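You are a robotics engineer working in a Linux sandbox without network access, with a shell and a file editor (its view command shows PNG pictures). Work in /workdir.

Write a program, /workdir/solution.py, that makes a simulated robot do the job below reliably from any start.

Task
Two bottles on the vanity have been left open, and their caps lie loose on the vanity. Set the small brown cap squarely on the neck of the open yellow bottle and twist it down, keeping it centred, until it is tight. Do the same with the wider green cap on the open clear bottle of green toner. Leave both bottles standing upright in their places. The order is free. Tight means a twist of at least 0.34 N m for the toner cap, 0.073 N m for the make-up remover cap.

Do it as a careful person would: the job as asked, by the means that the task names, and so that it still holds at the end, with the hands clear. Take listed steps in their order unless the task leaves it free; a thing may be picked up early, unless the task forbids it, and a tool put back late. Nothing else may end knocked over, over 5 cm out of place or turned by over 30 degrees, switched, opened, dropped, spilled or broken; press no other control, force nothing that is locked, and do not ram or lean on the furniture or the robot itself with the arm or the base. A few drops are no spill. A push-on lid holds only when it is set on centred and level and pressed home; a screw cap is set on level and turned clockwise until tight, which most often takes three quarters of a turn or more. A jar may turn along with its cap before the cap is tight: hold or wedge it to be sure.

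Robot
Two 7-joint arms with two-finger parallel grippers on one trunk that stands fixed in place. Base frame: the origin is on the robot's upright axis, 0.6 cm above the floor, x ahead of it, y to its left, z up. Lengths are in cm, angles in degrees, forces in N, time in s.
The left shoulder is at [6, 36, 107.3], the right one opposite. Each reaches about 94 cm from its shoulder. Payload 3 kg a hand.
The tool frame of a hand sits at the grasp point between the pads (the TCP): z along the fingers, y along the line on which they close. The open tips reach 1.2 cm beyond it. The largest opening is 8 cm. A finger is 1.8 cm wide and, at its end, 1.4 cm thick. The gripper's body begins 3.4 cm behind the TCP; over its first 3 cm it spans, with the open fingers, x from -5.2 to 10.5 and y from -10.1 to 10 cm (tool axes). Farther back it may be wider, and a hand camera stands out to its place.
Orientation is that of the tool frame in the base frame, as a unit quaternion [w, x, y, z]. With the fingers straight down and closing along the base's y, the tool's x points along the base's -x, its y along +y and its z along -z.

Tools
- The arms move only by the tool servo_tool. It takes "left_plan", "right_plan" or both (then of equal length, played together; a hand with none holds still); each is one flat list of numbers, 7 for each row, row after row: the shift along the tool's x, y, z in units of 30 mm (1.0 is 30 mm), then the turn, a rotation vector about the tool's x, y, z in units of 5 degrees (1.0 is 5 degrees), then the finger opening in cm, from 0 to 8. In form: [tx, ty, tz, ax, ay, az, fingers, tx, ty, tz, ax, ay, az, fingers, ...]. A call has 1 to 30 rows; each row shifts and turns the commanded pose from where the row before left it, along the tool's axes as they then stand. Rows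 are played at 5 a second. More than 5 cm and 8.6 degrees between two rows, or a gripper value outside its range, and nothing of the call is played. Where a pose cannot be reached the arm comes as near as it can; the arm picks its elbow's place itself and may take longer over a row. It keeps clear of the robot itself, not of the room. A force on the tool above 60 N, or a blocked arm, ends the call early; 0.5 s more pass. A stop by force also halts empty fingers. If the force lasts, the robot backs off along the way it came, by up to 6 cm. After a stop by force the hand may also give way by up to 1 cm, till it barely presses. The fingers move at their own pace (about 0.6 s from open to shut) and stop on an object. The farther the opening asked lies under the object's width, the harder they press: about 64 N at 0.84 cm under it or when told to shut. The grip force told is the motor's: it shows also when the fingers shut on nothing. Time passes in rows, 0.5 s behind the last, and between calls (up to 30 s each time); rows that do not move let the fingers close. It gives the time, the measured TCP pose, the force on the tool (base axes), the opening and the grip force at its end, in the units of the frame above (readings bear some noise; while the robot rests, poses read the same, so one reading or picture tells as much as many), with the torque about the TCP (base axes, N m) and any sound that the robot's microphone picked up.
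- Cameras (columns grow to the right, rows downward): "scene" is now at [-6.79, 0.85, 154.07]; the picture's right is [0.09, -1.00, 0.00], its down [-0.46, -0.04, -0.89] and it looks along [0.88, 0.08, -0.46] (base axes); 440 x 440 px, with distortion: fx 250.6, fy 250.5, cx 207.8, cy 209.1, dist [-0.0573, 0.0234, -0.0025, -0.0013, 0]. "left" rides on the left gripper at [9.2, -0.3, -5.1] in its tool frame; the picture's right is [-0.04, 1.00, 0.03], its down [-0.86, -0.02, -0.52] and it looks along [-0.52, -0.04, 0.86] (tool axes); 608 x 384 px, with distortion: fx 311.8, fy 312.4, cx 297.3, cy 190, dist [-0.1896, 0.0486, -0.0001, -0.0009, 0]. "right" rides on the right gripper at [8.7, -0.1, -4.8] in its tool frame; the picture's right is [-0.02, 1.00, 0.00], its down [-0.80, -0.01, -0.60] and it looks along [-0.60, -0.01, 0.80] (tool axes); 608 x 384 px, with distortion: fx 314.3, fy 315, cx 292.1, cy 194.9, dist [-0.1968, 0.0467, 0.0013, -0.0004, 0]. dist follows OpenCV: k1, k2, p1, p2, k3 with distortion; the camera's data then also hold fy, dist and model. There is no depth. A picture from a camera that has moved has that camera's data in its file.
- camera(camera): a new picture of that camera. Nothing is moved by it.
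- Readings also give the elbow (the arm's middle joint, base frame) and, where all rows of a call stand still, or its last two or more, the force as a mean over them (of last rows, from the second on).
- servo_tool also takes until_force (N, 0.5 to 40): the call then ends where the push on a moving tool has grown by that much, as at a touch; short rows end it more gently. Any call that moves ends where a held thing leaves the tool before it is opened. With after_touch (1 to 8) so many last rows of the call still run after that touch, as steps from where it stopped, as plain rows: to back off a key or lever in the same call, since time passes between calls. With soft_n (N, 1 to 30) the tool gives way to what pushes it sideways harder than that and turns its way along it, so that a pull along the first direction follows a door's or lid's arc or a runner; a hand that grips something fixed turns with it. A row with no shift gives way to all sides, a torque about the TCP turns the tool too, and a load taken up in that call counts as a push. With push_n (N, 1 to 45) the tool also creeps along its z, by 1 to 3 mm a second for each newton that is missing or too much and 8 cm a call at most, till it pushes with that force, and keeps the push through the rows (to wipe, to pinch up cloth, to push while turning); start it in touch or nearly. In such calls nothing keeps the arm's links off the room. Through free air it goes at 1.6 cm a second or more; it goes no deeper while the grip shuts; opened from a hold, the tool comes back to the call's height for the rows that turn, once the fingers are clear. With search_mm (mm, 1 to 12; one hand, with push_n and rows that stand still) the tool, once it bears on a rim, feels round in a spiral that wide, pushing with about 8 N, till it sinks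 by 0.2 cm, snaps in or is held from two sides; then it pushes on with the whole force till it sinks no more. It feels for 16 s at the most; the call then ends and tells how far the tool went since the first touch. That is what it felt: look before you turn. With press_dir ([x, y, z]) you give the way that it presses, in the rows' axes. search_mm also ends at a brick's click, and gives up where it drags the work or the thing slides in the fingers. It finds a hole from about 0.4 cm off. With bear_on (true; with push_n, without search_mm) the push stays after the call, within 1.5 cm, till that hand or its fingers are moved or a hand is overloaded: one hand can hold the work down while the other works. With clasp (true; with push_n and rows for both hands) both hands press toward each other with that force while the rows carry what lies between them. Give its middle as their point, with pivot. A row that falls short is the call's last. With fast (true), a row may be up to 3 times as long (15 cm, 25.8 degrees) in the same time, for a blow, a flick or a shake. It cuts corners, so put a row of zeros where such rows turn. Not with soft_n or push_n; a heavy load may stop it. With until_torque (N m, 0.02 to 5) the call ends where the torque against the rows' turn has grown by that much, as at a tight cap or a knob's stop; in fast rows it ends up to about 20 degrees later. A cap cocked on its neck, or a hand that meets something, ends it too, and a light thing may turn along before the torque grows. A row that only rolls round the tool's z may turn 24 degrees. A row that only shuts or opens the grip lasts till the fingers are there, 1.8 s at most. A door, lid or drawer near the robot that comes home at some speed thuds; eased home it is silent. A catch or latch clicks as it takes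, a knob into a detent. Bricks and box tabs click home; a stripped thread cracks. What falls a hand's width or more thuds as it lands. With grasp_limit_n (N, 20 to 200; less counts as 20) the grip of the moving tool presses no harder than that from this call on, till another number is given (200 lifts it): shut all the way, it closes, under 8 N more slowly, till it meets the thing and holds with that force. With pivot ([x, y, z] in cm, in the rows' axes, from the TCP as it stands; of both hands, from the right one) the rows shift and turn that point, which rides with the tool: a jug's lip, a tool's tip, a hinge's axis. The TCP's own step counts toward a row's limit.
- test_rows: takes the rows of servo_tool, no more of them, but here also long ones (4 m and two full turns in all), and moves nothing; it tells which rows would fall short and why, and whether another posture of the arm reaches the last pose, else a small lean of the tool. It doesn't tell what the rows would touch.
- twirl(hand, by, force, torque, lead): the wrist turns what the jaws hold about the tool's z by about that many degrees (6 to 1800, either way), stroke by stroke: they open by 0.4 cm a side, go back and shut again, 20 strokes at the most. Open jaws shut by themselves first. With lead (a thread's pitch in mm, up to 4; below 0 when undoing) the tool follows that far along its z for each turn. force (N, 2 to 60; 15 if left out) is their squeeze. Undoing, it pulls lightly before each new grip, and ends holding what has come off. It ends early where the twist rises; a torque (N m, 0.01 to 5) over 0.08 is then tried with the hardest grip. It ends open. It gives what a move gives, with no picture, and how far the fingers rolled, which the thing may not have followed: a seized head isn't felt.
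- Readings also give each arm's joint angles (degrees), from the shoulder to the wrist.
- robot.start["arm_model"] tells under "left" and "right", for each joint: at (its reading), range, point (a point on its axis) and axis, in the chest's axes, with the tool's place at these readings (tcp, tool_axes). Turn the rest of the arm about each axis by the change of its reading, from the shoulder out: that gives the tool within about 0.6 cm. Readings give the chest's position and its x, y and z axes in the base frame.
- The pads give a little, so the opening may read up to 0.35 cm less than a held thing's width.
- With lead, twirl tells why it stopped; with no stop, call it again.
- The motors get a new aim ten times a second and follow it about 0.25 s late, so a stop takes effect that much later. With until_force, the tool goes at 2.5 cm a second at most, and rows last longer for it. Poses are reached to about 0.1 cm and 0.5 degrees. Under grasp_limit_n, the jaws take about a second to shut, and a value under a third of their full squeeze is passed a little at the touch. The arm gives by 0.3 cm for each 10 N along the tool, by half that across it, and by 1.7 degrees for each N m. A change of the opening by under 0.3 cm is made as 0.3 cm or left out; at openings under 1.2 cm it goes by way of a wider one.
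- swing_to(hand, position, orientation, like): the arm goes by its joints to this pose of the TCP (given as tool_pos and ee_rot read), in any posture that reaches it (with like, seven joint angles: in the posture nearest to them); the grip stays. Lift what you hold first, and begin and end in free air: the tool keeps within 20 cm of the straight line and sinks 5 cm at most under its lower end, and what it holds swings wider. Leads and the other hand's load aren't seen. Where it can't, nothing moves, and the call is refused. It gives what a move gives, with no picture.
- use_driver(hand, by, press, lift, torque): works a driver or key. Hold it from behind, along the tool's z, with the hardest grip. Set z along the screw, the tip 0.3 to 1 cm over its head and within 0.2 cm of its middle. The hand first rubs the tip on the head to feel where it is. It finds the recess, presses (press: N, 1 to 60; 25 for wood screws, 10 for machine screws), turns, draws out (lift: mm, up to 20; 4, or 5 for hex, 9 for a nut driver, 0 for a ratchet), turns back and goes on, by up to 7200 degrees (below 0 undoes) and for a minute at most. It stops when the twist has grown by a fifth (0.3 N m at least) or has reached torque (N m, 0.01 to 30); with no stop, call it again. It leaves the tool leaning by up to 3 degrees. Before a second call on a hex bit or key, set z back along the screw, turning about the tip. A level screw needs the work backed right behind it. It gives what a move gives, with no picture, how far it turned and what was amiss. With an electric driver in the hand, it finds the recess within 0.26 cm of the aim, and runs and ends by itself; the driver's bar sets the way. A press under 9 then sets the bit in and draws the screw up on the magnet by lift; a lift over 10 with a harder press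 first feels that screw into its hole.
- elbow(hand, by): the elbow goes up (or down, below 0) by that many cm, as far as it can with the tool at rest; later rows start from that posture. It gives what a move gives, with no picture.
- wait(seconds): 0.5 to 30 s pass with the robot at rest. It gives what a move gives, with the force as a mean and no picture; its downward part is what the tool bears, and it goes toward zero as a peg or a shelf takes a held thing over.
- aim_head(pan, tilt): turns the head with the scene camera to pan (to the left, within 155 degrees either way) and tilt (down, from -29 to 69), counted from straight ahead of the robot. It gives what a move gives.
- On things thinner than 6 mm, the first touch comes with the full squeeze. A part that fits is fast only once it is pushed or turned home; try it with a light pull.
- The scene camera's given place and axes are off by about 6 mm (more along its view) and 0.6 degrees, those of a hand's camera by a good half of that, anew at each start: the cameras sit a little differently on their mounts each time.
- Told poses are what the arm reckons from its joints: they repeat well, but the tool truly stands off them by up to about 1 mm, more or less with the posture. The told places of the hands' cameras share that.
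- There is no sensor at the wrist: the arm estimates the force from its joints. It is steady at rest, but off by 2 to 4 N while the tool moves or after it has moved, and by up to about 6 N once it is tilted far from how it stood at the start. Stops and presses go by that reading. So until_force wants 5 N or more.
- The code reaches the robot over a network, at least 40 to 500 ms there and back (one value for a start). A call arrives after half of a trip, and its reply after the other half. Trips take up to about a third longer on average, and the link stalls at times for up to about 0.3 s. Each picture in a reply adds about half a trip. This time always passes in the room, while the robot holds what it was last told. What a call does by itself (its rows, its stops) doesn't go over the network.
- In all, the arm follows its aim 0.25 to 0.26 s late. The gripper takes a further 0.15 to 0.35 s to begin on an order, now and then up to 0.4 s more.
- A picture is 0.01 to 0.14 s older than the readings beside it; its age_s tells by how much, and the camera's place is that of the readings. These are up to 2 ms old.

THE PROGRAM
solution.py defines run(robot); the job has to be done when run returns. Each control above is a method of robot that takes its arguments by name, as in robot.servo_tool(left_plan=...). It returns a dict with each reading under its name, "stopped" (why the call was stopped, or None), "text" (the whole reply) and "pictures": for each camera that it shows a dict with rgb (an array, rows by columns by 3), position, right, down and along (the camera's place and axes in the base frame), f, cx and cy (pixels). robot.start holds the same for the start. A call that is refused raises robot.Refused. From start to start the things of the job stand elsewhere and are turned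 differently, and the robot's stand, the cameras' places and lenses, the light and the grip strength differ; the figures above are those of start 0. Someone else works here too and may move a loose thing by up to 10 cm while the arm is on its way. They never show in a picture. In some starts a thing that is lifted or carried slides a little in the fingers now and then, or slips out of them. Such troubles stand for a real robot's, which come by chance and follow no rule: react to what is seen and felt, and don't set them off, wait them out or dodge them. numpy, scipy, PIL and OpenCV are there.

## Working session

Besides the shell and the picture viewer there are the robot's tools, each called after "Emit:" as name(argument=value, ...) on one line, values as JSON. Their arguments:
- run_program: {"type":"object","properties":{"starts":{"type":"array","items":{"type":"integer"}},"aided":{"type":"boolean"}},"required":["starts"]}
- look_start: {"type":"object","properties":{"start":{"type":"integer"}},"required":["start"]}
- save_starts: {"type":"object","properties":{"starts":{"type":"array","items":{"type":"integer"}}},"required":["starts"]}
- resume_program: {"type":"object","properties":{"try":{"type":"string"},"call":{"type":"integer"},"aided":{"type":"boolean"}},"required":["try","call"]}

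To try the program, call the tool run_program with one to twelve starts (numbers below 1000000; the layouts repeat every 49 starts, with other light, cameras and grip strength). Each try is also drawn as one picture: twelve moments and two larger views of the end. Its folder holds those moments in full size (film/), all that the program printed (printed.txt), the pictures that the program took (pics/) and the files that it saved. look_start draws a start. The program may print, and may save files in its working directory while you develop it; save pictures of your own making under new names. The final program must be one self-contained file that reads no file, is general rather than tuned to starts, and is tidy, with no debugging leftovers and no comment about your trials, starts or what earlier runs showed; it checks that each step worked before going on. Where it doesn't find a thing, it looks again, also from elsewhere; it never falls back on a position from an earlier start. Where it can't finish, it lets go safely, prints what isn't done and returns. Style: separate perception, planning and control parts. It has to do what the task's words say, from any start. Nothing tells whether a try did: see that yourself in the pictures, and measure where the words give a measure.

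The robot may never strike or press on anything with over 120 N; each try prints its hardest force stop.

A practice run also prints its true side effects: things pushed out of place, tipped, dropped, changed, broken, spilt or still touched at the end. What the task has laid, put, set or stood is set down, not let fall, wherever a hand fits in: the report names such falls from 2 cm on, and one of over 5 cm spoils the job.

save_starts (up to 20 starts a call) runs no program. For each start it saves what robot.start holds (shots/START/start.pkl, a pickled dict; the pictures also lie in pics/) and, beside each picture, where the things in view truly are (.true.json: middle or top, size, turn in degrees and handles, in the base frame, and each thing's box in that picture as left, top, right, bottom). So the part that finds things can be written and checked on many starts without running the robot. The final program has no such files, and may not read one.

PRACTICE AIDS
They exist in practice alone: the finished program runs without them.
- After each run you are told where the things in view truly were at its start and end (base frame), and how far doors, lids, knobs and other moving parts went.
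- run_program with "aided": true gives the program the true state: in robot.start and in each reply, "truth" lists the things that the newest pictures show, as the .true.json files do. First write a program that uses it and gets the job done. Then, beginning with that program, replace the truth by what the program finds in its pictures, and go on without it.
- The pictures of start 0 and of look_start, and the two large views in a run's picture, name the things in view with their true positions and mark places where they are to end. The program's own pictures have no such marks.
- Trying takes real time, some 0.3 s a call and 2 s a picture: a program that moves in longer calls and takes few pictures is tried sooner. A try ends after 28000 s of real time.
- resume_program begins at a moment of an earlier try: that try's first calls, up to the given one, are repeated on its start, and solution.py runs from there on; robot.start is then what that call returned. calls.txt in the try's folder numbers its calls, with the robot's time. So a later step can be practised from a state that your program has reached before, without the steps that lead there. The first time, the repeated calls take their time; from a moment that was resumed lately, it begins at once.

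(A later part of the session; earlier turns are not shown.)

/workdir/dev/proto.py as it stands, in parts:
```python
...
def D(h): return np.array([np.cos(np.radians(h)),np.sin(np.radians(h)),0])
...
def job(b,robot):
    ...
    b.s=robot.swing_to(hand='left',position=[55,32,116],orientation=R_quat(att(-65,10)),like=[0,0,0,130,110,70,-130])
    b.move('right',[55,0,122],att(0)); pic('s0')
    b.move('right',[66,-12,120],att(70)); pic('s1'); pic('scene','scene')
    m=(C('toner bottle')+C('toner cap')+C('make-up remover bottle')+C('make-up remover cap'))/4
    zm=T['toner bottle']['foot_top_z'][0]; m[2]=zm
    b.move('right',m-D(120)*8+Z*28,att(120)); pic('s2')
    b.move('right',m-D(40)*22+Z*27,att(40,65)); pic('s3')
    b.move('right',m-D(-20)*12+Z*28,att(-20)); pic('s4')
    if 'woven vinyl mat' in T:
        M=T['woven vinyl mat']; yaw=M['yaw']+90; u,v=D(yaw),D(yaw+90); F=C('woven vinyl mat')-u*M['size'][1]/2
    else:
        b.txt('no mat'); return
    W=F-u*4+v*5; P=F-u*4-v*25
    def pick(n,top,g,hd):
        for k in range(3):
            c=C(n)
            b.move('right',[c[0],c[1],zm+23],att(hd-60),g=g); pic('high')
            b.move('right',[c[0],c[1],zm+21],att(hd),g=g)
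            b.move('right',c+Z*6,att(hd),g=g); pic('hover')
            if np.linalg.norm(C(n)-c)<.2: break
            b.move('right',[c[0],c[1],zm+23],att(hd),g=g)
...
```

Emit:
run_program(starts=[1,2,3,4,5,6,7,8,9,10,11,12], aided=true)

```text
start 1: the program ran to its end; ended at 23 s after 14 calls; force stops 0; side effects: none; picture: runs/010_start1/film.png
truly, at the start (base frame, cm): make-up remover bottle middle [76.3, 15.0, 93.1], turned -35.0 degrees; toner bottle middle [65.9, 14.4, 93.9], turned 7.0 degrees; make-up remover cap middle [62.1, -6.6, 86.7], turned -90.0 degrees; toner cap middle [56.6, 4.1, 86.8], turned -86.0 degrees; eye pencil middle [68.9, -1.8, 85.9], turned -8.0 degrees; tweezers arm middle [66.7, 2.7, 86.0], turned to -0.0 degrees (shut 0.0, open 5.0); tweezers middle [66.5, 3.1, 86.0], turned -154.0 degrees; tweezers arm middle [67.7, 6.1, 86.0], turned to -0.0 degrees (shut 0.0, open 5.0); tweezers middle [67.5, 6.5, 86.0], turned -156.0 degrees; lipstick cap middle [90.7, -5.4, 117.8], turned -120.0 degrees; emery board middle [89.4, 9.5, 115.2], turned 91.0 degrees; mascara middle [91.3, -7.5, 118.6], turned -90.0 degrees; lipstick cap middle [91.2, -3.4, 117.8], turned -120.0 degrees; lipstick cap middle [90.9, -1.2, 117.8], turned -120.0 degrees; lipstick middle [90.9, -1.2, 116.1], turned -120.0 degrees
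truly, at the end (base frame, cm): make-up remover bottle middle [76.3, 15.0, 93.1], turned -35.0 degrees; toner bottle middle [65.9, 14.4, 93.9], turned 7.0 degrees; toner cap middle [56.6, 4.1, 86.8], turned -86.0 degrees; tweezers middle [67.5, 6.5, 86.0], turned -156.0 degrees; tweezers arm middle [67.7, 6.1, 86.0], turned to -0.0 degrees (shut 0.0, open 5.0); tweezers middle [66.5, 3.1, 86.0], turned -154.0 degrees; tweezers arm middle [66.7, 2.7, 86.0], turned to -0.0 degrees (shut 0.0, open 5.0); make-up remover cap middle [62.1, -6.6, 86.7], turned -90.0 degrees; eye pencil middle [68.9, -1.8, 85.9], turned -8.0 degrees; emery board middle [89.4, 9.5, 115.2], turned 91.0 degrees; lip pencil middle [77.4, 2.3, 85.9], turned -178.0 degrees; eye pencil middle [77.9, 3.6, 85.9], turned -176.0 degrees; lip brush middle [78.4, 5.3, 85.8], turned 4.0 degrees; eye cream tube middle [91.0, 2.8, 117.5], turned -103.0 degrees; blush compact lid middle [91.2, 7.8, 105.2], turned to -0.0 degrees (shut 0.0, open 125.0); lip gloss middle [91.6, 5.4, 117.9], turned -90.0 degrees
truly, parts that move: tweezers arm turns from 0 (shut) to 5 (open) degrees: -0 at the start, -0 to -0 on the way, -0 at the end; tweezers arm turns from 0 (shut) to 5 (open) degrees: -0 at the start, -0 to -0 on the way, -0 at the end; blush compact lid turns from 0 (shut) to 125 (open) degrees: -0 at the start, -0 to -0 on the way, -0 at the end; tweezers arm turns from 0 (shut) to 5 (open) degrees: -0 at the start, -0 to -0 on the way, -0 at the end

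start 2: the program ran to its end; ended at 20 s after 14 calls; force stops 0; side effects: none; picture: runs/010_start2/film.png
truly, at the start (base frame, cm): make-up remover bottle middle [85.0, 5.4, 93.3], turned 167.0 degrees; toner bottle middle [73.5, 6.4, 94.1], turned 80.0 degrees; make-up remover cap middle [64.0, -14.1, 86.9], turned -91.0 degrees; toner cap middle [58.1, -5.0, 86.9], turned -86.0 degrees; eye pencil middle [70.9, -9.2, 86.1], turned -9.0 degrees; tweezers arm middle [68.8, -4.9, 86.1], turned to -0.0 degrees (shut 0.0, open 5.0); tweezers middle [68.6, -4.5, 86.1], turned -155.0 degrees; lipstick cap middle [92.8, -13.3, 118.2], turned -121.0 degrees; mascara middle [93.3, -15.4, 119.0], turned -91.0 degrees; tweezers arm middle [69.8, -1.7, 86.1], turned to -0.0 degrees (shut 0.0, open 5.0); tweezers middle [69.6, -1.2, 86.1], turned -157.0 degrees; lipstick cap middle [93.3, -11.2, 118.2], turned -121.0 degrees; lipstick cap middle [93.0, -9.0, 118.2], turned -121.0 degrees; emery board middle [91.6, 1.6, 115.5], turned 91.0 degrees; powder brush middle [77.4, -12.2, 87.1], turned 5.0 degrees; tail comb middle [76.2, -16.4, 85.9], turned 178.0 degrees
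truly, at the end (base frame, cm): make-up remover bottle middle [85.0, 5.4, 93.3], turned 167.0 degrees; toner bottle middle [73.5, 6.4, 94.1], turned 80.0 degrees; toner cap middle [58.1, -5.0, 86.9], turned -86.0 degrees; tweezers middle [69.6, -1.2, 86.1], turned -157.0 degrees; tweezers arm middle [69.8, -1.7, 86.1], turned to -0.0 degrees (shut 0.0, open 5.0); tweezers middle [68.6, -4.5, 86.1], turned -155.0 degrees; tweezers arm middle [68.8, -4.9, 86.1], turned to -0.0 degrees (shut 0.0, open 5.0); make-up remover cap middle [64.0, -14.1, 86.9], turned -91.0 degrees; eye pencil middle [70.9, -9.2, 86.1], turned -9.0 degrees; lip pencil middle [79.5, -5.4, 86.1], turned -179.0 degrees; eye pencil middle [80.0, -4.2, 86.1], turned -177.0 degrees; lip brush middle [80.5, -2.6, 86.0], turned 3.0 degrees; blush compact lid middle [93.4, -0.1, 105.9], turned to -0.0 degrees (shut 0.0, open 125.0); blush compact middle [93.4, -0.1, 105.0], turned -95.0 degrees; blush compact lid middle [93.4, -0.1, 104.2], turned to -0.0 degrees (shut 0.0, open 125.0); blush compact middle [93.4, -0.1, 103.4], turned -91.0 degrees
truly, parts that move: tweezers arm turns from 0 (shut) to 5 (open) degrees: -0 at the start, -0 to -0 on the way, -0 at the end; tweezers arm turns from 0 (shut) to 5 (open) degrees: -0 at the start, -0 to -0 on the way, -0 at the end; blush compact lid turns from 0 (shut) to 125 (open) degrees: -0 at the start, -0 to -0 on the way, -0 at the end; blush compact lid turns from 0 (shut) to 125 (open) degrees: -0 at the start, -0 to -0 on the way, -0 at the end; organiser small upper drawer slides from 0 (shut) to 105 (open) mm: 0.1 at the start, 0.1 to 0.1 on the way, 0.1 at the end; blush compact lid turns from 0 (shut) to 125 (open) degrees: -0 at the start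, -0 to -0 on the way, -0 at the end

start 3: the program ran to its end; ended at 23 s after 14 calls; force stops 0; side effects: none; picture: runs/010_start3/film.png
truly, at the start (base frame, cm): make-up remover bottle middle [84.9, 11.8, 92.9], turned -136.0 degrees; toner bottle middle [74.2, 13.6, 93.7], turned -16.0 degrees; mascara middle [93.2, -8.5, 119.5], turned -89.0 degrees; lipstick cap middle [92.6, -6.3, 118.7], turned -120.0 degrees; lipstick middle [92.6, -6.3, 117.0], turned -120.0 degrees; lipstick cap middle [93.1, -4.1, 118.7], turned -120.0 degrees; lipstick middle [93.1, -4.1, 117.0], turned -120.0 degrees; lipstick cap middle [92.9, -1.8, 118.7], turned -120.0 degrees; lipstick middle [92.9, -1.8, 117.0], turned -120.0 degrees; lip gloss middle [95.6, -7.8, 109.4], turned 0.0 degrees; lash serum bottle middle [96.7, -6.4, 119.4], turned -120.0 degrees; false lashes box middle [92.8, -4.2, 104.7], turned -90.0 degrees; mascara middle [95.6, -5.6, 109.4], turned 0.0 degrees; eye cream tube middle [93.0, 2.2, 118.4], turned -102.0 degrees; lash serum cap middle [96.7, -6.4, 125.7], turned -120.0 degrees; lip gloss middle [95.5, -3.3, 109.4], turned 0.0 degrees
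truly, at the end (base frame, cm): make-up remover bottle middle [84.9, 11.8, 92.9], turned -136.0 degrees; toner bottle middle [74.2, 13.6, 93.7], turned -16.0 degrees; toner cap middle [58.2, 3.7, 86.5], turned -93.0 degrees; tweezers middle [69.6, 5.6, 85.7], turned -156.0 degrees; tweezers arm middle [69.8, 5.1, 85.7], turned to -0.0 degrees (shut 0.0, open 5.0); tweezers middle [68.7, 2.1, 85.7], turned -154.0 degrees; tweezers arm middle [68.9, 1.7, 85.7], turned to -0.0 degrees (shut 0.0, open 5.0); eye pencil middle [71.1, -2.6, 85.7], turned -8.0 degrees; make-up remover cap middle [64.6, -8.4, 86.5], turned -90.0 degrees; blush compact middle [93.0, 7.3, 105.0], turned -94.0 degrees; blush compact lid middle [92.9, 7.2, 104.3], turned to -0.0 degrees (shut 0.0, open 125.0); lip pencil middle [79.5, 1.5, 85.7], turned -178.0 degrees; eye pencil middle [79.9, 2.7, 85.7], turned -176.0 degrees; lip brush middle [80.4, 4.4, 85.6], turned 4.0 degrees; blush compact middle [92.9, 7.2, 103.5], turned -90.0 degrees; eyeshadow brush middle [80.9, -0.2, 85.7], turned -2.0 degrees
truly, parts that move: tweezers arm turns from 0 (shut) to 5 (open) degrees: -0 at the start, -0 to -0 on the way, -0 at the end; tweezers arm turns from 0 (shut) to 5 (open) degrees: -0 at the start, -0 to -0 on the way, -0 at the end; tweezers arm turns from 0 (shut) to 5 (open) degrees: -0 at the start, -0 to -0 on the way, -0 at the end; blush compact lid turns from 0 (shut) to 125 (open) degrees: -0 at the start, -0 to -0 on the way, -0 at the end; blush compact lid turns from 0 (shut) to 125 (open) degrees: -0 at the start, -0 to -0 on the way, -0 at the end; blush compact lid turns from 0 (shut) to 125 (open) degrees: -0 at the start, -0 to -0 on the way, -0 at the end

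start 4: the program ran to its end; ended at 19 s after 14 calls; force stops 0; side effects: none; picture: runs/010_start4/film.png
truly, at the start (base frame, cm): make-up remover bottle middle [82.1, 8.2, 93.9], turned 172.0 degrees; toner bottle middle [74.3, 10.9, 94.7], turned 123.0 degrees; make-up remover cap middle [69.1, -9.0, 87.5], turned -88.0 degrees; toner cap middle [62.5, 1.8, 87.5], turned -90.0 degrees
truly, at the end (base frame, cm): make-up remover bottle middle [82.1, 8.2, 93.9], turned 172.0 degrees; toner bottle middle [74.3, 10.9, 94.7], turned 123.0 degrees; toner cap middle [62.5, 1.8, 87.5], turned -90.0 degrees; tweezers middle [73.4, 4.3, 86.7], turned -154.0 degrees; tweezers arm middle [73.6, 3.9, 86.7], turned to -0.0 degrees (shut 0.0, open 5.0); tweezers middle [72.5, 0.8, 86.7], turned -152.0 degrees; tweezers arm middle [72.8, 0.4, 86.7], turned to -0.0 degrees (shut 0.0, open 5.0); make-up remover cap middle [69.1, -9.0, 87.5], turned -88.0 degrees; eye pencil middle [75.3, -3.9, 86.7], turned -6.0 degrees; lip pencil middle [83.9, 0.5, 86.7], turned -176.0 degrees; eye pencil middle [84.3, 1.8, 86.7], turned -174.0 degrees; lip brush middle [84.8, 3.5, 86.6], turned 6.0 degrees; eyeshadow brush middle [85.4, -1.1, 86.7], turned 0.0 degrees; powder brush middle [82.1, -6.6, 87.8], turned 8.0 degrees; blush compact lid middle [98.2, 6.6, 106.0], turned to -0.0 degrees (shut 0.0, open 125.0); blush compact middle [98.2, 6.6, 105.3], turned -92.0 degrees
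truly, parts that move: tweezers arm turns from 0 (shut) to 5 (open) degrees: -0 at the start, -0 to -0 on the way, -0 at the end; tweezers arm turns from 0 (shut) to 5 (open) degrees: -0 at the start, -0 to -0 on the way, -0 at the end; tweezers arm turns from 0 (shut) to 5 (open) degrees: -0 at the start, -0 to -0 on the way, -0 at the end; organiser small upper drawer slides from 0 (shut) to 105 (open) mm: 0 at the start, 0 to 0 on the way, 0 at the end; blush compact lid turns from 0 (shut) to 125 (open) degrees: -0 at the start, -0 to -0 on the way, -0 at the end

start 5: the program ran to its end; ended at 23 s after 14 calls; force stops 0; side effects: none; picture: runs/010_start5/film.png
truly, at the start (base frame, cm): make-up remover bottle middle [85.0, 3.1, 93.6], turned 43.0 degrees; toner bottle middle [77.6, 6.3, 94.4], turned -114.0 degrees; make-up remover cap middle [67.0, -13.8, 87.2], turned -92.0 degrees; emery board middle [95.1, 1.5, 117.1], turned 89.0 degrees; toner cap middle [61.6, -2.9, 87.2], turned -93.0 degrees; tweezers middle [72.6, -1.1, 86.4], turned -158.0 degrees; tweezers arm middle [72.8, -1.5, 86.4], turned to -0.0 degrees (shut 0.0, open 5.0); blush compact lid middle [96.9, -0.2, 106.9], turned to -0.0 degrees (shut 0.0, open 125.0); tweezers middle [71.5, -4.3, 86.4], turned -156.0 degrees; eye pencil middle [73.8, -8.9, 86.4], turned -10.0 degrees; blush compact middle [96.9, -0.2, 106.1], turned -96.0 degrees; mascara middle [99.6, 2.4, 110.4], turned -2.0 degrees; tweezers arm middle [71.7, -4.7, 86.4], turned to -0.0 degrees (shut 0.0, open 5.0); blush compact lid middle [96.9, -0.2, 105.3], turned to -0.0 degrees (shut 0.0, open 125.0); blush compact middle [96.9, -0.2, 104.5], turned -92.0 degrees; lip gloss middle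 [97.3, -2.8, 119.9], turned -92.0 degrees
truly, at the end (base frame, cm): make-up remover bottle middle [85.0, 3.1, 93.6], turned 43.0 degrees; toner bottle middle [77.6, 6.3, 94.4], turned -114.0 degrees; toner cap middle [61.6, -2.9, 87.2], turned -93.0 degrees; tweezers middle [72.6, -1.1, 86.4], turned -158.0 degrees; tweezers arm middle [72.8, -1.5, 86.4], turned to -0.0 degrees (shut 0.0, open 5.0); tweezers middle [71.5, -4.3, 86.4], turned -156.0 degrees; tweezers arm middle [71.7, -4.7, 86.4], turned to -0.0 degrees (shut 0.0, open 5.0); make-up remover cap middle [67.0, -13.8, 87.2], turned -92.0 degrees; eye pencil middle [73.8, -8.9, 86.4], turned -10.0 degrees; lip pencil middle [82.6, -5.4, 86.4], turned 180.0 degrees; eye pencil middle [83.1, -4.2, 86.4], turned -178.0 degrees; lip brush middle [83.7, -2.7, 86.3], turned 2.0 degrees; blush compact lid middle [96.9, -0.2, 106.9], turned to -0.0 degrees (shut 0.0, open 125.0); blush compact middle [96.9, -0.2, 106.1], turned -96.0 degrees; blush compact lid middle [96.9, -0.2, 105.3], turned to -0.0 degrees (shut 0.0, open 125.0); eyeshadow brush middle [84.0, -7.0, 86.4], turned -4.0 degrees
truly, parts that move: tweezers arm turns from 0 (shut) to 5 (open) degrees: -0 at the start, -0 to -0 on the way, -0 at the end; blush compact lid turns from 0 (shut) to 125 (open) degrees: -0 at the start, -0 to -0 on the way, -0 at the end; tweezers arm turns from 0 (shut) to 5 (open) degrees: -0 at the start, -0 to -0 on the way, -0 at the end; blush compact lid turns from 0 (shut) to 125 (open) degrees: -0 at the start, -0 to -0 on the way, -0 at the end; tweezers arm turns from 0 (shut) to 5 (open) degrees: -0 at the start, -0 to -0 on the way, -0 at the end; organiser small upper drawer slides from 0 (shut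) to 110 (open) mm: 0 at the start, 0 to 0 on the way, 0 at the end; blush compact lid turns from 0 (shut) to 125 (open) degrees: -0 at the start, -0 to -0 on the way, -0 at the end

start 6: the program ran to its end; ended at 22 s after 14 calls; force stops 0; side effects: none; picture: runs/010_start6/film.png
truly, at the start (base frame, cm): make-up remover bottle middle [81.8, 4.0, 93.3], turned 146.0 degrees; toner bottle middle [70.6, 4.2, 94.1], turned 158.0 degrees; mascara middle [94.8, -19.4, 120.3], turned -96.0 degrees; lipstick cap middle [94.4, -17.2, 119.5], turned -126.0 degrees; lipstick middle [94.4, -17.2, 117.8], turned -126.0 degrees; lipstick cap middle [95.1, -15.3, 119.5], turned -127.0 degrees; lipstick cap middle [95.0, -13.1, 119.5], turned -126.0 degrees; lipstick middle [95.1, -15.3, 117.8], turned -127.0 degrees; lipstick middle [95.0, -13.1, 117.8], turned -126.0 degrees; eye cream tube middle [95.5, -9.3, 119.1], turned -109.0 degrees; lash serum bottle middle [98.2, -17.8, 120.3], turned -126.0 degrees; lip mask box middle [98.3, -19.9, 118.5], turned -96.0 degrees; foundation box middle [98.9, -14.1, 121.3], turned -104.0 degrees; lip gloss middle [96.3, -6.9, 119.6], turned -96.0 degrees; lip gloss middle [96.9, -19.6, 110.2], turned -6.0 degrees; mascara middle [97.2, -17.4, 110.3], turned -6.0 degrees
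truly, at the end (base frame, cm): make-up remover bottle middle [81.8, 4.0, 93.3], turned 146.0 degrees; toner bottle middle [70.6, 4.2, 94.1], turned 158.0 degrees; toner cap middle [60.4, -5.7, 87.0], turned -98.0 degrees; tweezers middle [71.4, -3.3, 86.2], turned -162.0 degrees; tweezers middle [70.1, -6.5, 86.2], turned -160.0 degrees; tweezers arm middle [71.6, -3.8, 86.2], turned to -0.0 degrees (shut 0.0, open 5.0); tweezers arm middle [70.3, -6.9, 86.2], turned to -0.0 degrees (shut 0.0, open 5.0); make-up remover cap middle [65.2, -15.7, 86.9], turned -96.0 degrees; eye pencil middle [72.1, -11.3, 86.2], turned -14.0 degrees; emery board middle [94.6, -2.7, 116.8], turned 85.0 degrees; lip pencil middle [81.2, -8.4, 86.1], turned 176.0 degrees; eye pencil middle [81.8, -7.2, 86.2], turned 178.0 degrees; lip brush middle [82.5, -5.7, 86.1], turned -2.0 degrees; powder brush middle [78.5, -14.9, 87.2], turned 0.0 degrees; eyeshadow brush middle [82.5, -10.1, 86.2], turned -8.0 degrees; blush compact lid middle [95.9, -4.0, 106.4], turned to -0.0 degrees (shut 0.0, open 125.0)
truly, parts that move: tweezers arm turns from 0 (shut) to 5 (open) degrees: -0 at the start, -0 to -0 on the way, -0 at the end; tweezers arm turns from 0 (shut) to 5 (open) degrees: -0 at the start, -0 to -0 on the way, -0 at the end; blush compact lid turns from 0 (shut) to 125 (open) degrees: -0 at the start, -0 to -0 on the way, -0 at the end; blush compact lid turns from 0 (shut) to 125 (open) degrees: -0 at the start, -0 to -0 on the way, -0 at the end; blush compact lid turns from 0 (shut) to 125 (open) degrees: -0 at the start, -0 to -0 on the way, -0 at the end

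start 7: the program ran to its end; ended at 24 s after 14 calls; force stops 0; side effects: none; picture: runs/010_start7/film.png
truly, at the start (base frame, cm): make-up remover bottle middle [79.7, 7.3, 94.5], turned -5.0 degrees; toner bottle middle [71.8, 11.2, 95.3], turned -53.0 degrees; mascara middle [90.4, -11.7, 119.7], turned -92.0 degrees; lipstick cap middle [89.9, -9.5, 118.9], turned -122.0 degrees; lipstick middle [89.9, -9.5, 117.2], turned -122.0 degrees; lipstick cap middle [90.5, -7.5, 118.9], turned -122.0 degrees; lipstick middle [90.5, -7.5, 117.2], turned -122.0 degrees; emery board middle [88.9, 5.2, 116.2], turned 89.0 degrees; lipstick cap middle [90.2, -5.4, 118.9], turned -122.0 degrees; lipstick middle [90.2, -5.4, 117.2], turned -122.0 degrees; make-up remover cap middle [60.6, -9.9, 88.1], turned -92.0 degrees; lip mask box middle [94.2, -11.8, 117.6], turned -92.0 degrees; lash serum bottle middle [93.9, -9.9, 119.7], turned -122.0 degrees; lash serum cap middle [93.9, -9.9, 126.0], turned -122.0 degrees; lip gloss middle [92.7, -10.9, 110.0], turned -2.0 degrees; mascara middle [92.8, -8.8, 109.9], turned -2.0 degrees
truly, at the end (base frame, cm): make-up remover bottle middle [79.7, 7.3, 94.5], turned -5.0 degrees; toner bottle middle [71.8, 11.2, 95.3], turned -53.0 degrees; toner cap middle [55.3, -0.4, 88.2], turned -88.0 degrees; tweezers middle [65.7, 3.2, 87.4], turned -158.0 degrees; tweezers arm middle [65.8, 2.7, 87.4], turned to -0.0 degrees (shut 0.0, open 5.0); tweezers middle [64.6, -0.3, 87.4], turned -156.0 degrees; tweezers arm middle [64.8, -0.7, 87.4], turned to -0.0 degrees (shut 0.0, open 5.0); make-up remover cap middle [60.6, -9.9, 88.1], turned -92.0 degrees; eye pencil middle [67.0, -5.2, 87.4],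 turned -10.0 degrees; emery board middle [88.9, 5.2, 116.2], turned 89.0 degrees; lip pencil middle [75.9, -1.4, 87.3], turned -180.0 degrees; eye pencil middle [76.5, -0.1, 87.3], turned -178.0 degrees; lip brush middle [77.0, 1.6, 87.3], turned 2.0 degrees; eye cream tube middle [90.4, -1.5, 118.7], turned -104.0 degrees; blush compact lid middle [90.7, 3.3, 106.5], turned to -0.0 degrees (shut 0.0, open 125.0); eyeshadow brush middle [77.4, -3.1, 87.4], turned -4.0 degrees
truly, parts that move: tweezers arm turns from 0 (shut) to 5 (open) degrees: -0 at the start, -0 to -0 on the way, -0 at the end; tweezers arm turns from 0 (shut) to 5 (open) degrees: -0 at the start, -0 to -0 on the way, -0 at the end; blush compact lid turns from 0 (shut) to 125 (open) degrees: -0 at the start, -0 to -0 on the way, -0 at the end

start 8: the program ran to its end; ended at 22 s after 14 calls; force stops 0; side effects: none; picture: runs/010_start8/film.png
truly, at the start (base frame, cm): make-up remover bottle middle [78.6, 14.3, 93.1], turned -88.0 degrees; toner bottle middle [68.1, 15.1, 93.9], turned -164.0 degrees; lipstick cap middle [88.9, -4.1, 118.6], turned -118.0 degrees; mascara middle [89.6, -6.2, 119.4], turned -88.0 degrees; lipstick middle [88.9, -4.1, 116.9], turned -118.0 degrees; lipstick cap middle [89.3, -1.9, 118.6], turned -118.0 degrees; lipstick middle [89.3, -1.9, 116.9], turned -118.0 degrees; lipstick cap middle [89.0, 0.3, 118.6], turned -118.0 degrees; lipstick middle [89.0, 0.3, 116.9], turned -118.0 degrees; eye cream tube middle [88.8, 4.3, 118.0], turned -100.0 degrees; lash serum bottle middle [93.0, -4.0, 119.3], turned -118.0 degrees; lip gloss middle [92.0, -5.4, 109.4], turned 2.0 degrees; false lashes box middle [89.1, -1.9, 104.8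], turned -88.0 degrees; mascara middle [91.9, -3.2, 109.4], turned 2.0 degrees; lash serum cap middle [93.0, -4.0, 125.6], turned -118.0 degrees; make-up remover cap middle [60.4, -6.5, 86.7], turned -88.0 degrees
truly, at the end (base frame, cm): make-up remover bottle middle [78.6, 14.3, 93.1], turned -88.0 degrees; toner bottle middle [68.1, 15.1, 93.9], turned -164.0 degrees; toner cap middle [54.5, 2.4, 86.7], turned -85.0 degrees; tweezers middle [65.3, 6.7, 85.9], turned -154.0 degrees; tweezers arm middle [65.5, 6.3, 85.9], turned to -0.0 degrees (shut 0.0, open 5.0); tweezers middle [64.5, 3.4, 85.9], turned -152.0 degrees; tweezers arm middle [64.7, 3.0, 85.9], turned to -0.0 degrees (shut 0.0, open 5.0); make-up remover cap middle [60.4, -6.5, 86.7], turned -88.0 degrees; eye pencil middle [67.1, -1.1, 85.9], turned -6.0 degrees; blush compact lid middle [88.8, 9.4, 105.9], turned to -0.0 degrees (shut 0.0, open 125.0); lip pencil middle [75.4, 3.2, 85.9], turned -176.0 degrees; eye pencil middle [75.8, 4.4, 85.9], turned -174.0 degrees; lip brush middle [76.2, 6.0, 85.8], turned 6.0 degrees; blush compact middle [88.8, 9.4, 105.1], turned -92.0 degrees; blush compact lid middle [88.8, 9.4, 104.3], turned to -0.0 degrees (shut 0.0, open 125.0); blush compact middle [88.8, 9.4, 103.6], turned -88.0 degrees
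truly, parts that move: tweezers arm turns from 0 (shut) to 5 (open) degrees: -0 at the start, -0 to -0 on the way, -0 at the end; tweezers arm turns from 0 (shut) to 5 (open) degrees: -0 at the start, -0 to -0 on the way, -0 at the end; tweezers arm turns from 0 (shut) to 5 (open) degrees: -0 at the start, -0 to -0 on the way, -0 at the end; blush compact lid turns from 0 (shut) to 125 (open) degrees: -0 at the start, -0 to -0 on the way, -0 at the end; blush compact lid turns from 0 (shut) to 125 (open) degrees: -0 at the start, -0 to -0 on the way, -0 at the end; blush compact lid turns from 0 (shut) to 125 (open) degrees: -0 at the start, -0 to -0 on the way, -0 at the end

start 9: the program ran to its end; ended at 23 s after 14 calls; force stops 0; side effects: none; picture: runs/010_start9/film.png
truly, at the start (base frame, cm): make-up remover bottle middle [83.9, 11.0, 94.3], turned 23.0 degrees; toner bottle middle [71.7, 15.0, 95.1], turned -6.0 degrees; make-up remover cap middle [64.0, -6.6, 87.9], turned -89.0 degrees; toner cap middle [58.1, 2.7, 88.0], turned -88.0 degrees; eye pencil middle [70.5, -1.5, 87.1], turned -7.0 degrees; tweezers arm middle [68.1, 2.7, 87.1], turned to -0.0 degrees (shut 0.0, open 5.0); tweezers middle [67.9, 3.1, 87.1], turned -153.0 degrees; tweezers arm middle [69.0, 6.1, 87.1], turned to -0.0 degrees (shut 0.0, open 5.0); tweezers middle [68.8, 6.5, 87.1], turned -155.0 degrees; eye cream tube middle [93.1, 3.3, 118.6], turned -101.0 degrees; powder brush middle [77.2, -4.3, 88.2], turned 7.0 degrees; emery board middle [91.3, 10.0, 116.3], turned 93.0 degrees; lip gloss middle [93.7, 5.9, 119.1], turned -89.0 degrees
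truly, at the end (base frame, cm): make-up remover bottle middle [83.9, 11.0, 94.3], turned 23.0 degrees; toner bottle middle [71.7, 15.0, 95.1], turned -6.0 degrees; toner cap middle [58.1, 2.7, 88.0], turned -88.0 degrees; tweezers middle [68.8, 6.5, 87.1], turned -155.0 degrees; tweezers arm middle [69.0, 6.1, 87.1], turned to -0.0 degrees (shut 0.0, open 5.0); tweezers middle [67.9, 3.1, 87.1], turned -153.0 degrees; tweezers arm middle [68.1, 2.7, 87.1], turned to -0.0 degrees (shut 0.0, open 5.0); make-up remover cap middle [64.0, -6.6, 87.9], turned -89.0 degrees; eye pencil middle [70.5, -1.5, 87.1], turned -7.0 degrees; lip pencil middle [79.1, 2.6, 87.1], turned -177.0 degrees; eye pencil middle [79.5, 3.8, 87.1], turned -175.0 degrees; lip brush middle [80.0, 5.5, 87.0], turned 5.0 degrees; blush compact lid middle [93.2, 8.3, 106.5], turned to -0.0 degrees (shut 0.0, open 125.0); blush compact middle [93.3, 8.3, 105.8], turned -93.0 degrees; blush compact lid middle [93.2, 8.3, 105.0], turned to -0.0 degrees (shut 0.0, open 125.0); eyeshadow brush middle [80.5, 1.0, 87.1], turned -1.0 degrees
truly, parts that move: tweezers arm turns from 0 (shut) to 5 (open) degrees: -0 at the start, -0 to -0 on the way, -0 at the end; tweezers arm turns from 0 (shut) to 5 (open) degrees: -0 at the start, -0 to -0 on the way, -0 at the end; blush compact lid turns from 0 (shut) to 125 (open) degrees: -0 at the start, -0 to -0 on the way, -0 at the end; organiser small upper drawer slides from 0 (shut) to 105 (open) mm: 0.3 at the start, 0.3 to 0.3 on the way, 0.3 at the end; blush compact lid turns from 0 (shut) to 125 (open) degrees: -0 at the start, -0 to -0 on the way, -0 at the end; blush compact lid turns from 0 (shut) to 125 (open) degrees: -0 at the start, -0 to -0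 on the way, -0 at the end

start 10: the program ran to its end; ended at 21 s after 14 calls; force stops 0; side effects: none; picture: runs/010_start10/film.png
truly, at the start (base frame, cm): make-up remover bottle middle [79.6, 9.1, 94.5], turned -137.0 degrees; toner bottle middle [68.2, 10.9, 95.3], turned 110.0 degrees; mascara middle [93.8, -12.4, 120.7], turned -90.0 degrees; lipstick cap middle [93.2, -10.3, 119.9], turned -119.0 degrees; lipstick middle [93.2, -10.3, 118.2], turned -119.0 degrees; lipstick cap middle [93.7, -8.2, 119.9], turned -120.0 degrees; lipstick middle [93.7, -8.2, 118.2], turned -120.0 degrees; lipstick cap middle [93.4, -5.9, 119.9], turned -120.0 degrees; lipstick middle [93.4, -5.9, 118.2], turned -120.0 degrees; make-up remover cap middle [64.1, -11.6, 88.1], turned -90.0 degrees; lash serum cap middle [97.3, -10.4, 126.9], turned -120.0 degrees; toner cap middle [58.2, -2.2, 88.1], turned -95.0 degrees; lip mask box middle [97.6, -12.5, 118.7], turned -90.0 degrees; lash serum bottle middle [97.3, -10.4, 120.6], turned -120.0 degrees; eye cream tube middle [93.4, -1.9, 119.5], turned -102.0 degrees; lip gloss middle [96.2, -11.8, 110.7], turned 0.0 degrees
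truly, at the end (base frame, cm): make-up remover bottle middle [79.6, 9.1, 94.5], turned -137.0 degrees; toner bottle middle [68.2, 10.9, 95.3], turned 110.0 degrees; toner cap middle [58.2, -2.2, 88.1], turned -95.0 degrees; tweezers middle [68.8, 1.6, 87.3], turned -156.0 degrees; tweezers arm middle [69.0, 1.2, 87.3], turned to -0.0 degrees (shut 0.0, open 5.0); tweezers middle [67.8, -1.9, 87.3], turned -154.0 degrees; tweezers arm middle [68.0, -2.3, 87.3], turned to -0.0 degrees (shut 0.0, open 5.0); make-up remover cap middle [64.1, -11.6, 88.1], turned -90.0 degrees; eye pencil middle [70.4, -6.8, 87.3], turned -8.0 degrees; lip pencil middle [79.1, -2.5, 87.3], turned -178.0 degrees; eye pencil middle [79.6, -1.2, 87.3], turned -176.0 degrees; lip brush middle [80.1, 0.4, 87.2], turned 4.0 degrees; eyeshadow brush middle [80.6, -4.2, 87.3], turned -2.0 degrees; blush compact lid middle [93.6, 3.2, 107.5], turned to -0.0 degrees (shut 0.0, open 125.0); blush compact middle [93.6, 3.2, 106.6], turned -94.0 degrees; powder brush middle [77.2, -9.7, 88.4], turned 6.0 degrees
truly, parts that move: tweezers arm turns from 0 (shut) to 5 (open) degrees: -0 at the start, -0 to -0 on the way, -0 at the end; tweezers arm turns from 0 (shut) to 5 (open) degrees: -0 at the start, -0 to -0 on the way, -0 at the end; blush compact lid turns from 0 (shut) to 125 (open) degrees: -0 at the start, -0 to -0 on the way, -0 at the end; blush compact lid turns from 0 (shut) to 125 (open) degrees: -0 at the start, -0 to -0 on the way, -0 at the end; blush compact lid turns from 0 (shut) to 125 (open) degrees: -0 at the start, -0 to -0 on the way, -0 at the end; organiser small upper drawer slides from 0 (shut) to 107 (open) mm: 0.4 at the start, 0.4 to 0.4 on the way, 0.4 at the end

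start 11: the program ran to its end; ended at 21 s after 14 calls; force stops 0; side effects: none; picture: runs/010_start11/film.png
truly, at the start (base frame, cm): make-up remover bottle middle [78.1, 12.5, 93.4], turned 97.0 degrees; toner bottle middle [65.5, 13.7, 94.2], turned 3.0 degrees; toner cap middle [56.9, 3.3, 87.0], turned -90.0 degrees; make-up remover cap middle [62.5, -5.4, 87.0], turned -89.0 degrees; mascara middle [91.6, -6.1, 119.7], turned -89.0 degrees; lipstick cap middle [91.0, -4.0, 118.9], turned -119.0 degrees; tweezers middle [67.7, 7.9, 86.2], turned -155.0 degrees; lipstick middle [91.0, -4.0, 117.2], turned -119.0 degrees; tweezers arm middle [67.9, 7.5, 86.2], turned to -0.0 degrees (shut 0.0, open 5.0); lipstick cap middle [91.5, -1.8, 118.9], turned -119.0 degrees; emery board middle [89.3, 11.7, 116.4], turned 93.0 degrees; tweezers middle [66.8, 4.4, 86.2], turned -153.0 degrees; lipstick cap middle [91.1, 0.5, 118.9], turned -119.0 degrees; tweezers arm middle [67.0, 4.0, 86.2], turned to -0.0 degrees (shut 0.0, open 5.0); eye pencil middle [69.3, -0.4, 86.2], turned -7.0 degrees
truly, at the end (base frame, cm): make-up remover bottle middle [78.1, 12.5, 93.4], turned 97.0 degrees; toner bottle middle [65.5, 13.7, 94.2], turned 3.0 degrees; toner cap middle [56.9, 3.3, 87.0], turned -90.0 degrees; tweezers middle [67.7, 7.9, 86.2], turned -155.0 degrees; tweezers middle [66.8, 4.4, 86.2], turned -153.0 degrees; tweezers arm middle [67.9, 7.5, 86.2], turned to -0.0 degrees (shut 0.0, open 5.0); tweezers arm middle [67.0, 4.0, 86.2], turned to -0.0 degrees (shut 0.0, open 5.0); make-up remover cap middle [62.5, -5.4, 87.0], turned -89.0 degrees; eye pencil middle [69.3, -0.4, 86.2], turned -7.0 degrees; lip pencil middle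 [77.7, 3.9, 86.2], turned -177.0 degrees; eye pencil middle [78.1, 5.2, 86.2], turned -175.0 degrees; lip brush middle [78.6, 6.9, 86.1], turned 5.0 degrees; blush compact lid middle [91.3, 9.8, 106.3], turned to -0.0 degrees (shut 0.0, open 125.0); blush compact middle [91.3, 9.8, 105.5], turned -93.0 degrees; eyeshadow brush middle [79.1, 2.2, 86.2], turned -1.0 degrees; blush compact lid middle [91.3, 9.8, 104.7], turned to -0.0 degrees (shut 0.0, open 125.0)
truly, parts that move: tweezers arm turns from 0 (shut) to 5 (open) degrees: -0 at the start, -0 to -0 on the way, -0 at the end; tweezers arm turns from 0 (shut) to 5 (open) degrees: -0 at the start, -0 to -0 on the way, -0 at the end; blush compact lid turns from 0 (shut) to 125 (open) degrees: -0 at the start, -0 to -0 on the way, -0 at the end; organiser small upper drawer slides from 0 (shut) to 108 (open) mm: 0.1 at the start, 0.1 to 0.1 on the way, 0.1 at the end; blush compact lid turns from 0 (shut) to 125 (open) degrees: -0 at the start, -0 to -0 on the way, -0 at the end; blush compact lid turns from 0 (shut) to 125 (open) degrees: -0 at the start, -0 to -0 on the way, -0 at the end

start 12: the program ran to its end; ended at 24 s after 14 calls; force stops 0; side effects: none; picture: runs/010_start12/film.png
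truly, at the start (base frame, cm): make-up remover bottle middle [79.7, 16.7, 94.1], turned 18.0 degrees; toner bottle middle [61.2, 13.1, 94.9], turned -95.0 degrees; mascara middle [91.1, -3.6, 120.2], turned -83.0 degrees; lipstick cap middle [90.3, -1.6, 119.4], turned -113.0 degrees; make-up remover cap middle [61.8, -6.4, 87.7], turned -83.0 degrees; lipstick cap middle [90.5, 0.5, 119.4], turned -113.0 degrees; lip gloss middle [93.3, -2.9, 110.2], turned 7.0 degrees; lipstick cap middle [89.9, 2.7, 119.4], turned -113.0 degrees; false lashes box middle [90.2, 0.4, 105.6], turned -83.0 degrees; mascara middle [93.0, -0.6, 110.2], turned 7.0 degrees; lash serum bottle middle [94.2, -1.2, 120.1], turned -113.0 degrees; tail comb middle [74.2, -7.0, 86.8], turned -174.0 degrees; eye pencil middle [67.9, -0.6, 87.0], turned -1.0 degrees; toner cap middle [54.8, 3.5, 87.8], turned -84.0 degrees; organiser small upper drawer middle [93.6, 0.5, 110.2], slid to 0.03 (shut 0.0, open 10.7); lip gloss middle [92.7, 1.6, 110.2], turned 7.0 degrees
truly, at the end (base frame, cm): make-up remover bottle middle [79.7, 16.7, 94.1], turned 18.0 degrees; toner bottle middle [61.2, 13.1, 94.9], turned -95.0 degrees; toner cap middle [54.8, 3.5, 87.8], turned -84.0 degrees; tweezers middle [65.5, 7.1, 87.0], turned -149.0 degrees; tweezers arm middle [65.7, 6.7, 87.0], turned to -0.0 degrees (shut 0.0, open 5.0); tweezers middle [64.9, 3.7, 87.0], turned -147.0 degrees; tweezers arm middle [65.2, 3.3, 87.0], turned to -0.0 degrees (shut 0.0, open 5.0); make-up remover cap middle [61.8, -6.4, 87.7], turned -83.0 degrees; eye pencil middle [67.9, -0.6, 87.0], turned -1.0 degrees; lip pencil middle [75.9, 4.4, 87.0], turned -171.0 degrees; eye pencil middle [76.2, 5.6, 87.0], turned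 -169.0 degrees; lip brush middle [76.5, 7.3, 86.9], turned 11.0 degrees; blush compact lid middle [89.0, 11.7, 106.9], turned to -0.0 degrees (shut 0.0, open 125.0); blush compact middle [89.0, 11.7, 106.1], turned -87.0 degrees; blush compact lid middle [89.0, 11.6, 105.3], turned to -0.0 degrees (shut 0.0, open 125.0); blush compact middle [89.0, 11.6, 104.5], turned -83.0 degrees
truly, parts that move: organiser small upper drawer slides from 0 (shut) to 107 (open) mm: 0.3 at the start, 0.3 to 0.3 on the way, 0.3 at the end; tweezers arm turns from 0 (shut) to 5 (open) degrees: -0 at the start, -0 to -0 on the way, -0 at the end; tweezers arm turns from 0 (shut) to 5 (open) degrees: -0 at the start, -0 to -0 on the way, -0 at the end; tweezers arm turns from 0 (shut) to 5 (open) degrees: -0 at the start, -0 to -0 on the way, -0 at the end; blush compact lid turns from 0 (shut) to 125 (open) degrees: -0 at the start, -0 to -0 on the way, -0 at the end; blush compact lid turns from 0 (shut) to 125 (open) degrees: -0 at the start, -0 to -0 on the way, -0 at the end; blush compact lid turns from 0 (shut) to 125 (open) degrees: -0 at the start, -0 to -0 on the way, -0 at the end
```

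```bash
cd /workdir; tail -qn1 runs/010_start*/trace.txt | sort | uniq -c; python3 - <<'E'
s=open('solution.py').read()
a=s.index("    if 'woven vinyl mat' in T:"); b=s.index("    W=F-u*4+v*5")
s=s[:a]+"""    E=min([t for l in b.log for t in l['truth'] if t['name']=='eye pencil'],key=lambda t:t['centre'][0])
    yaw=E['yaw']+8; u,v=D(yaw),D(yaw+90); F=np.array(E['centre'])-8.2*u+4.58*v
"""+s[b:]
open('solution.py','w').write(s); open('dev/proto.py','w').write(s)
E
```

```text
     12 no mat
```

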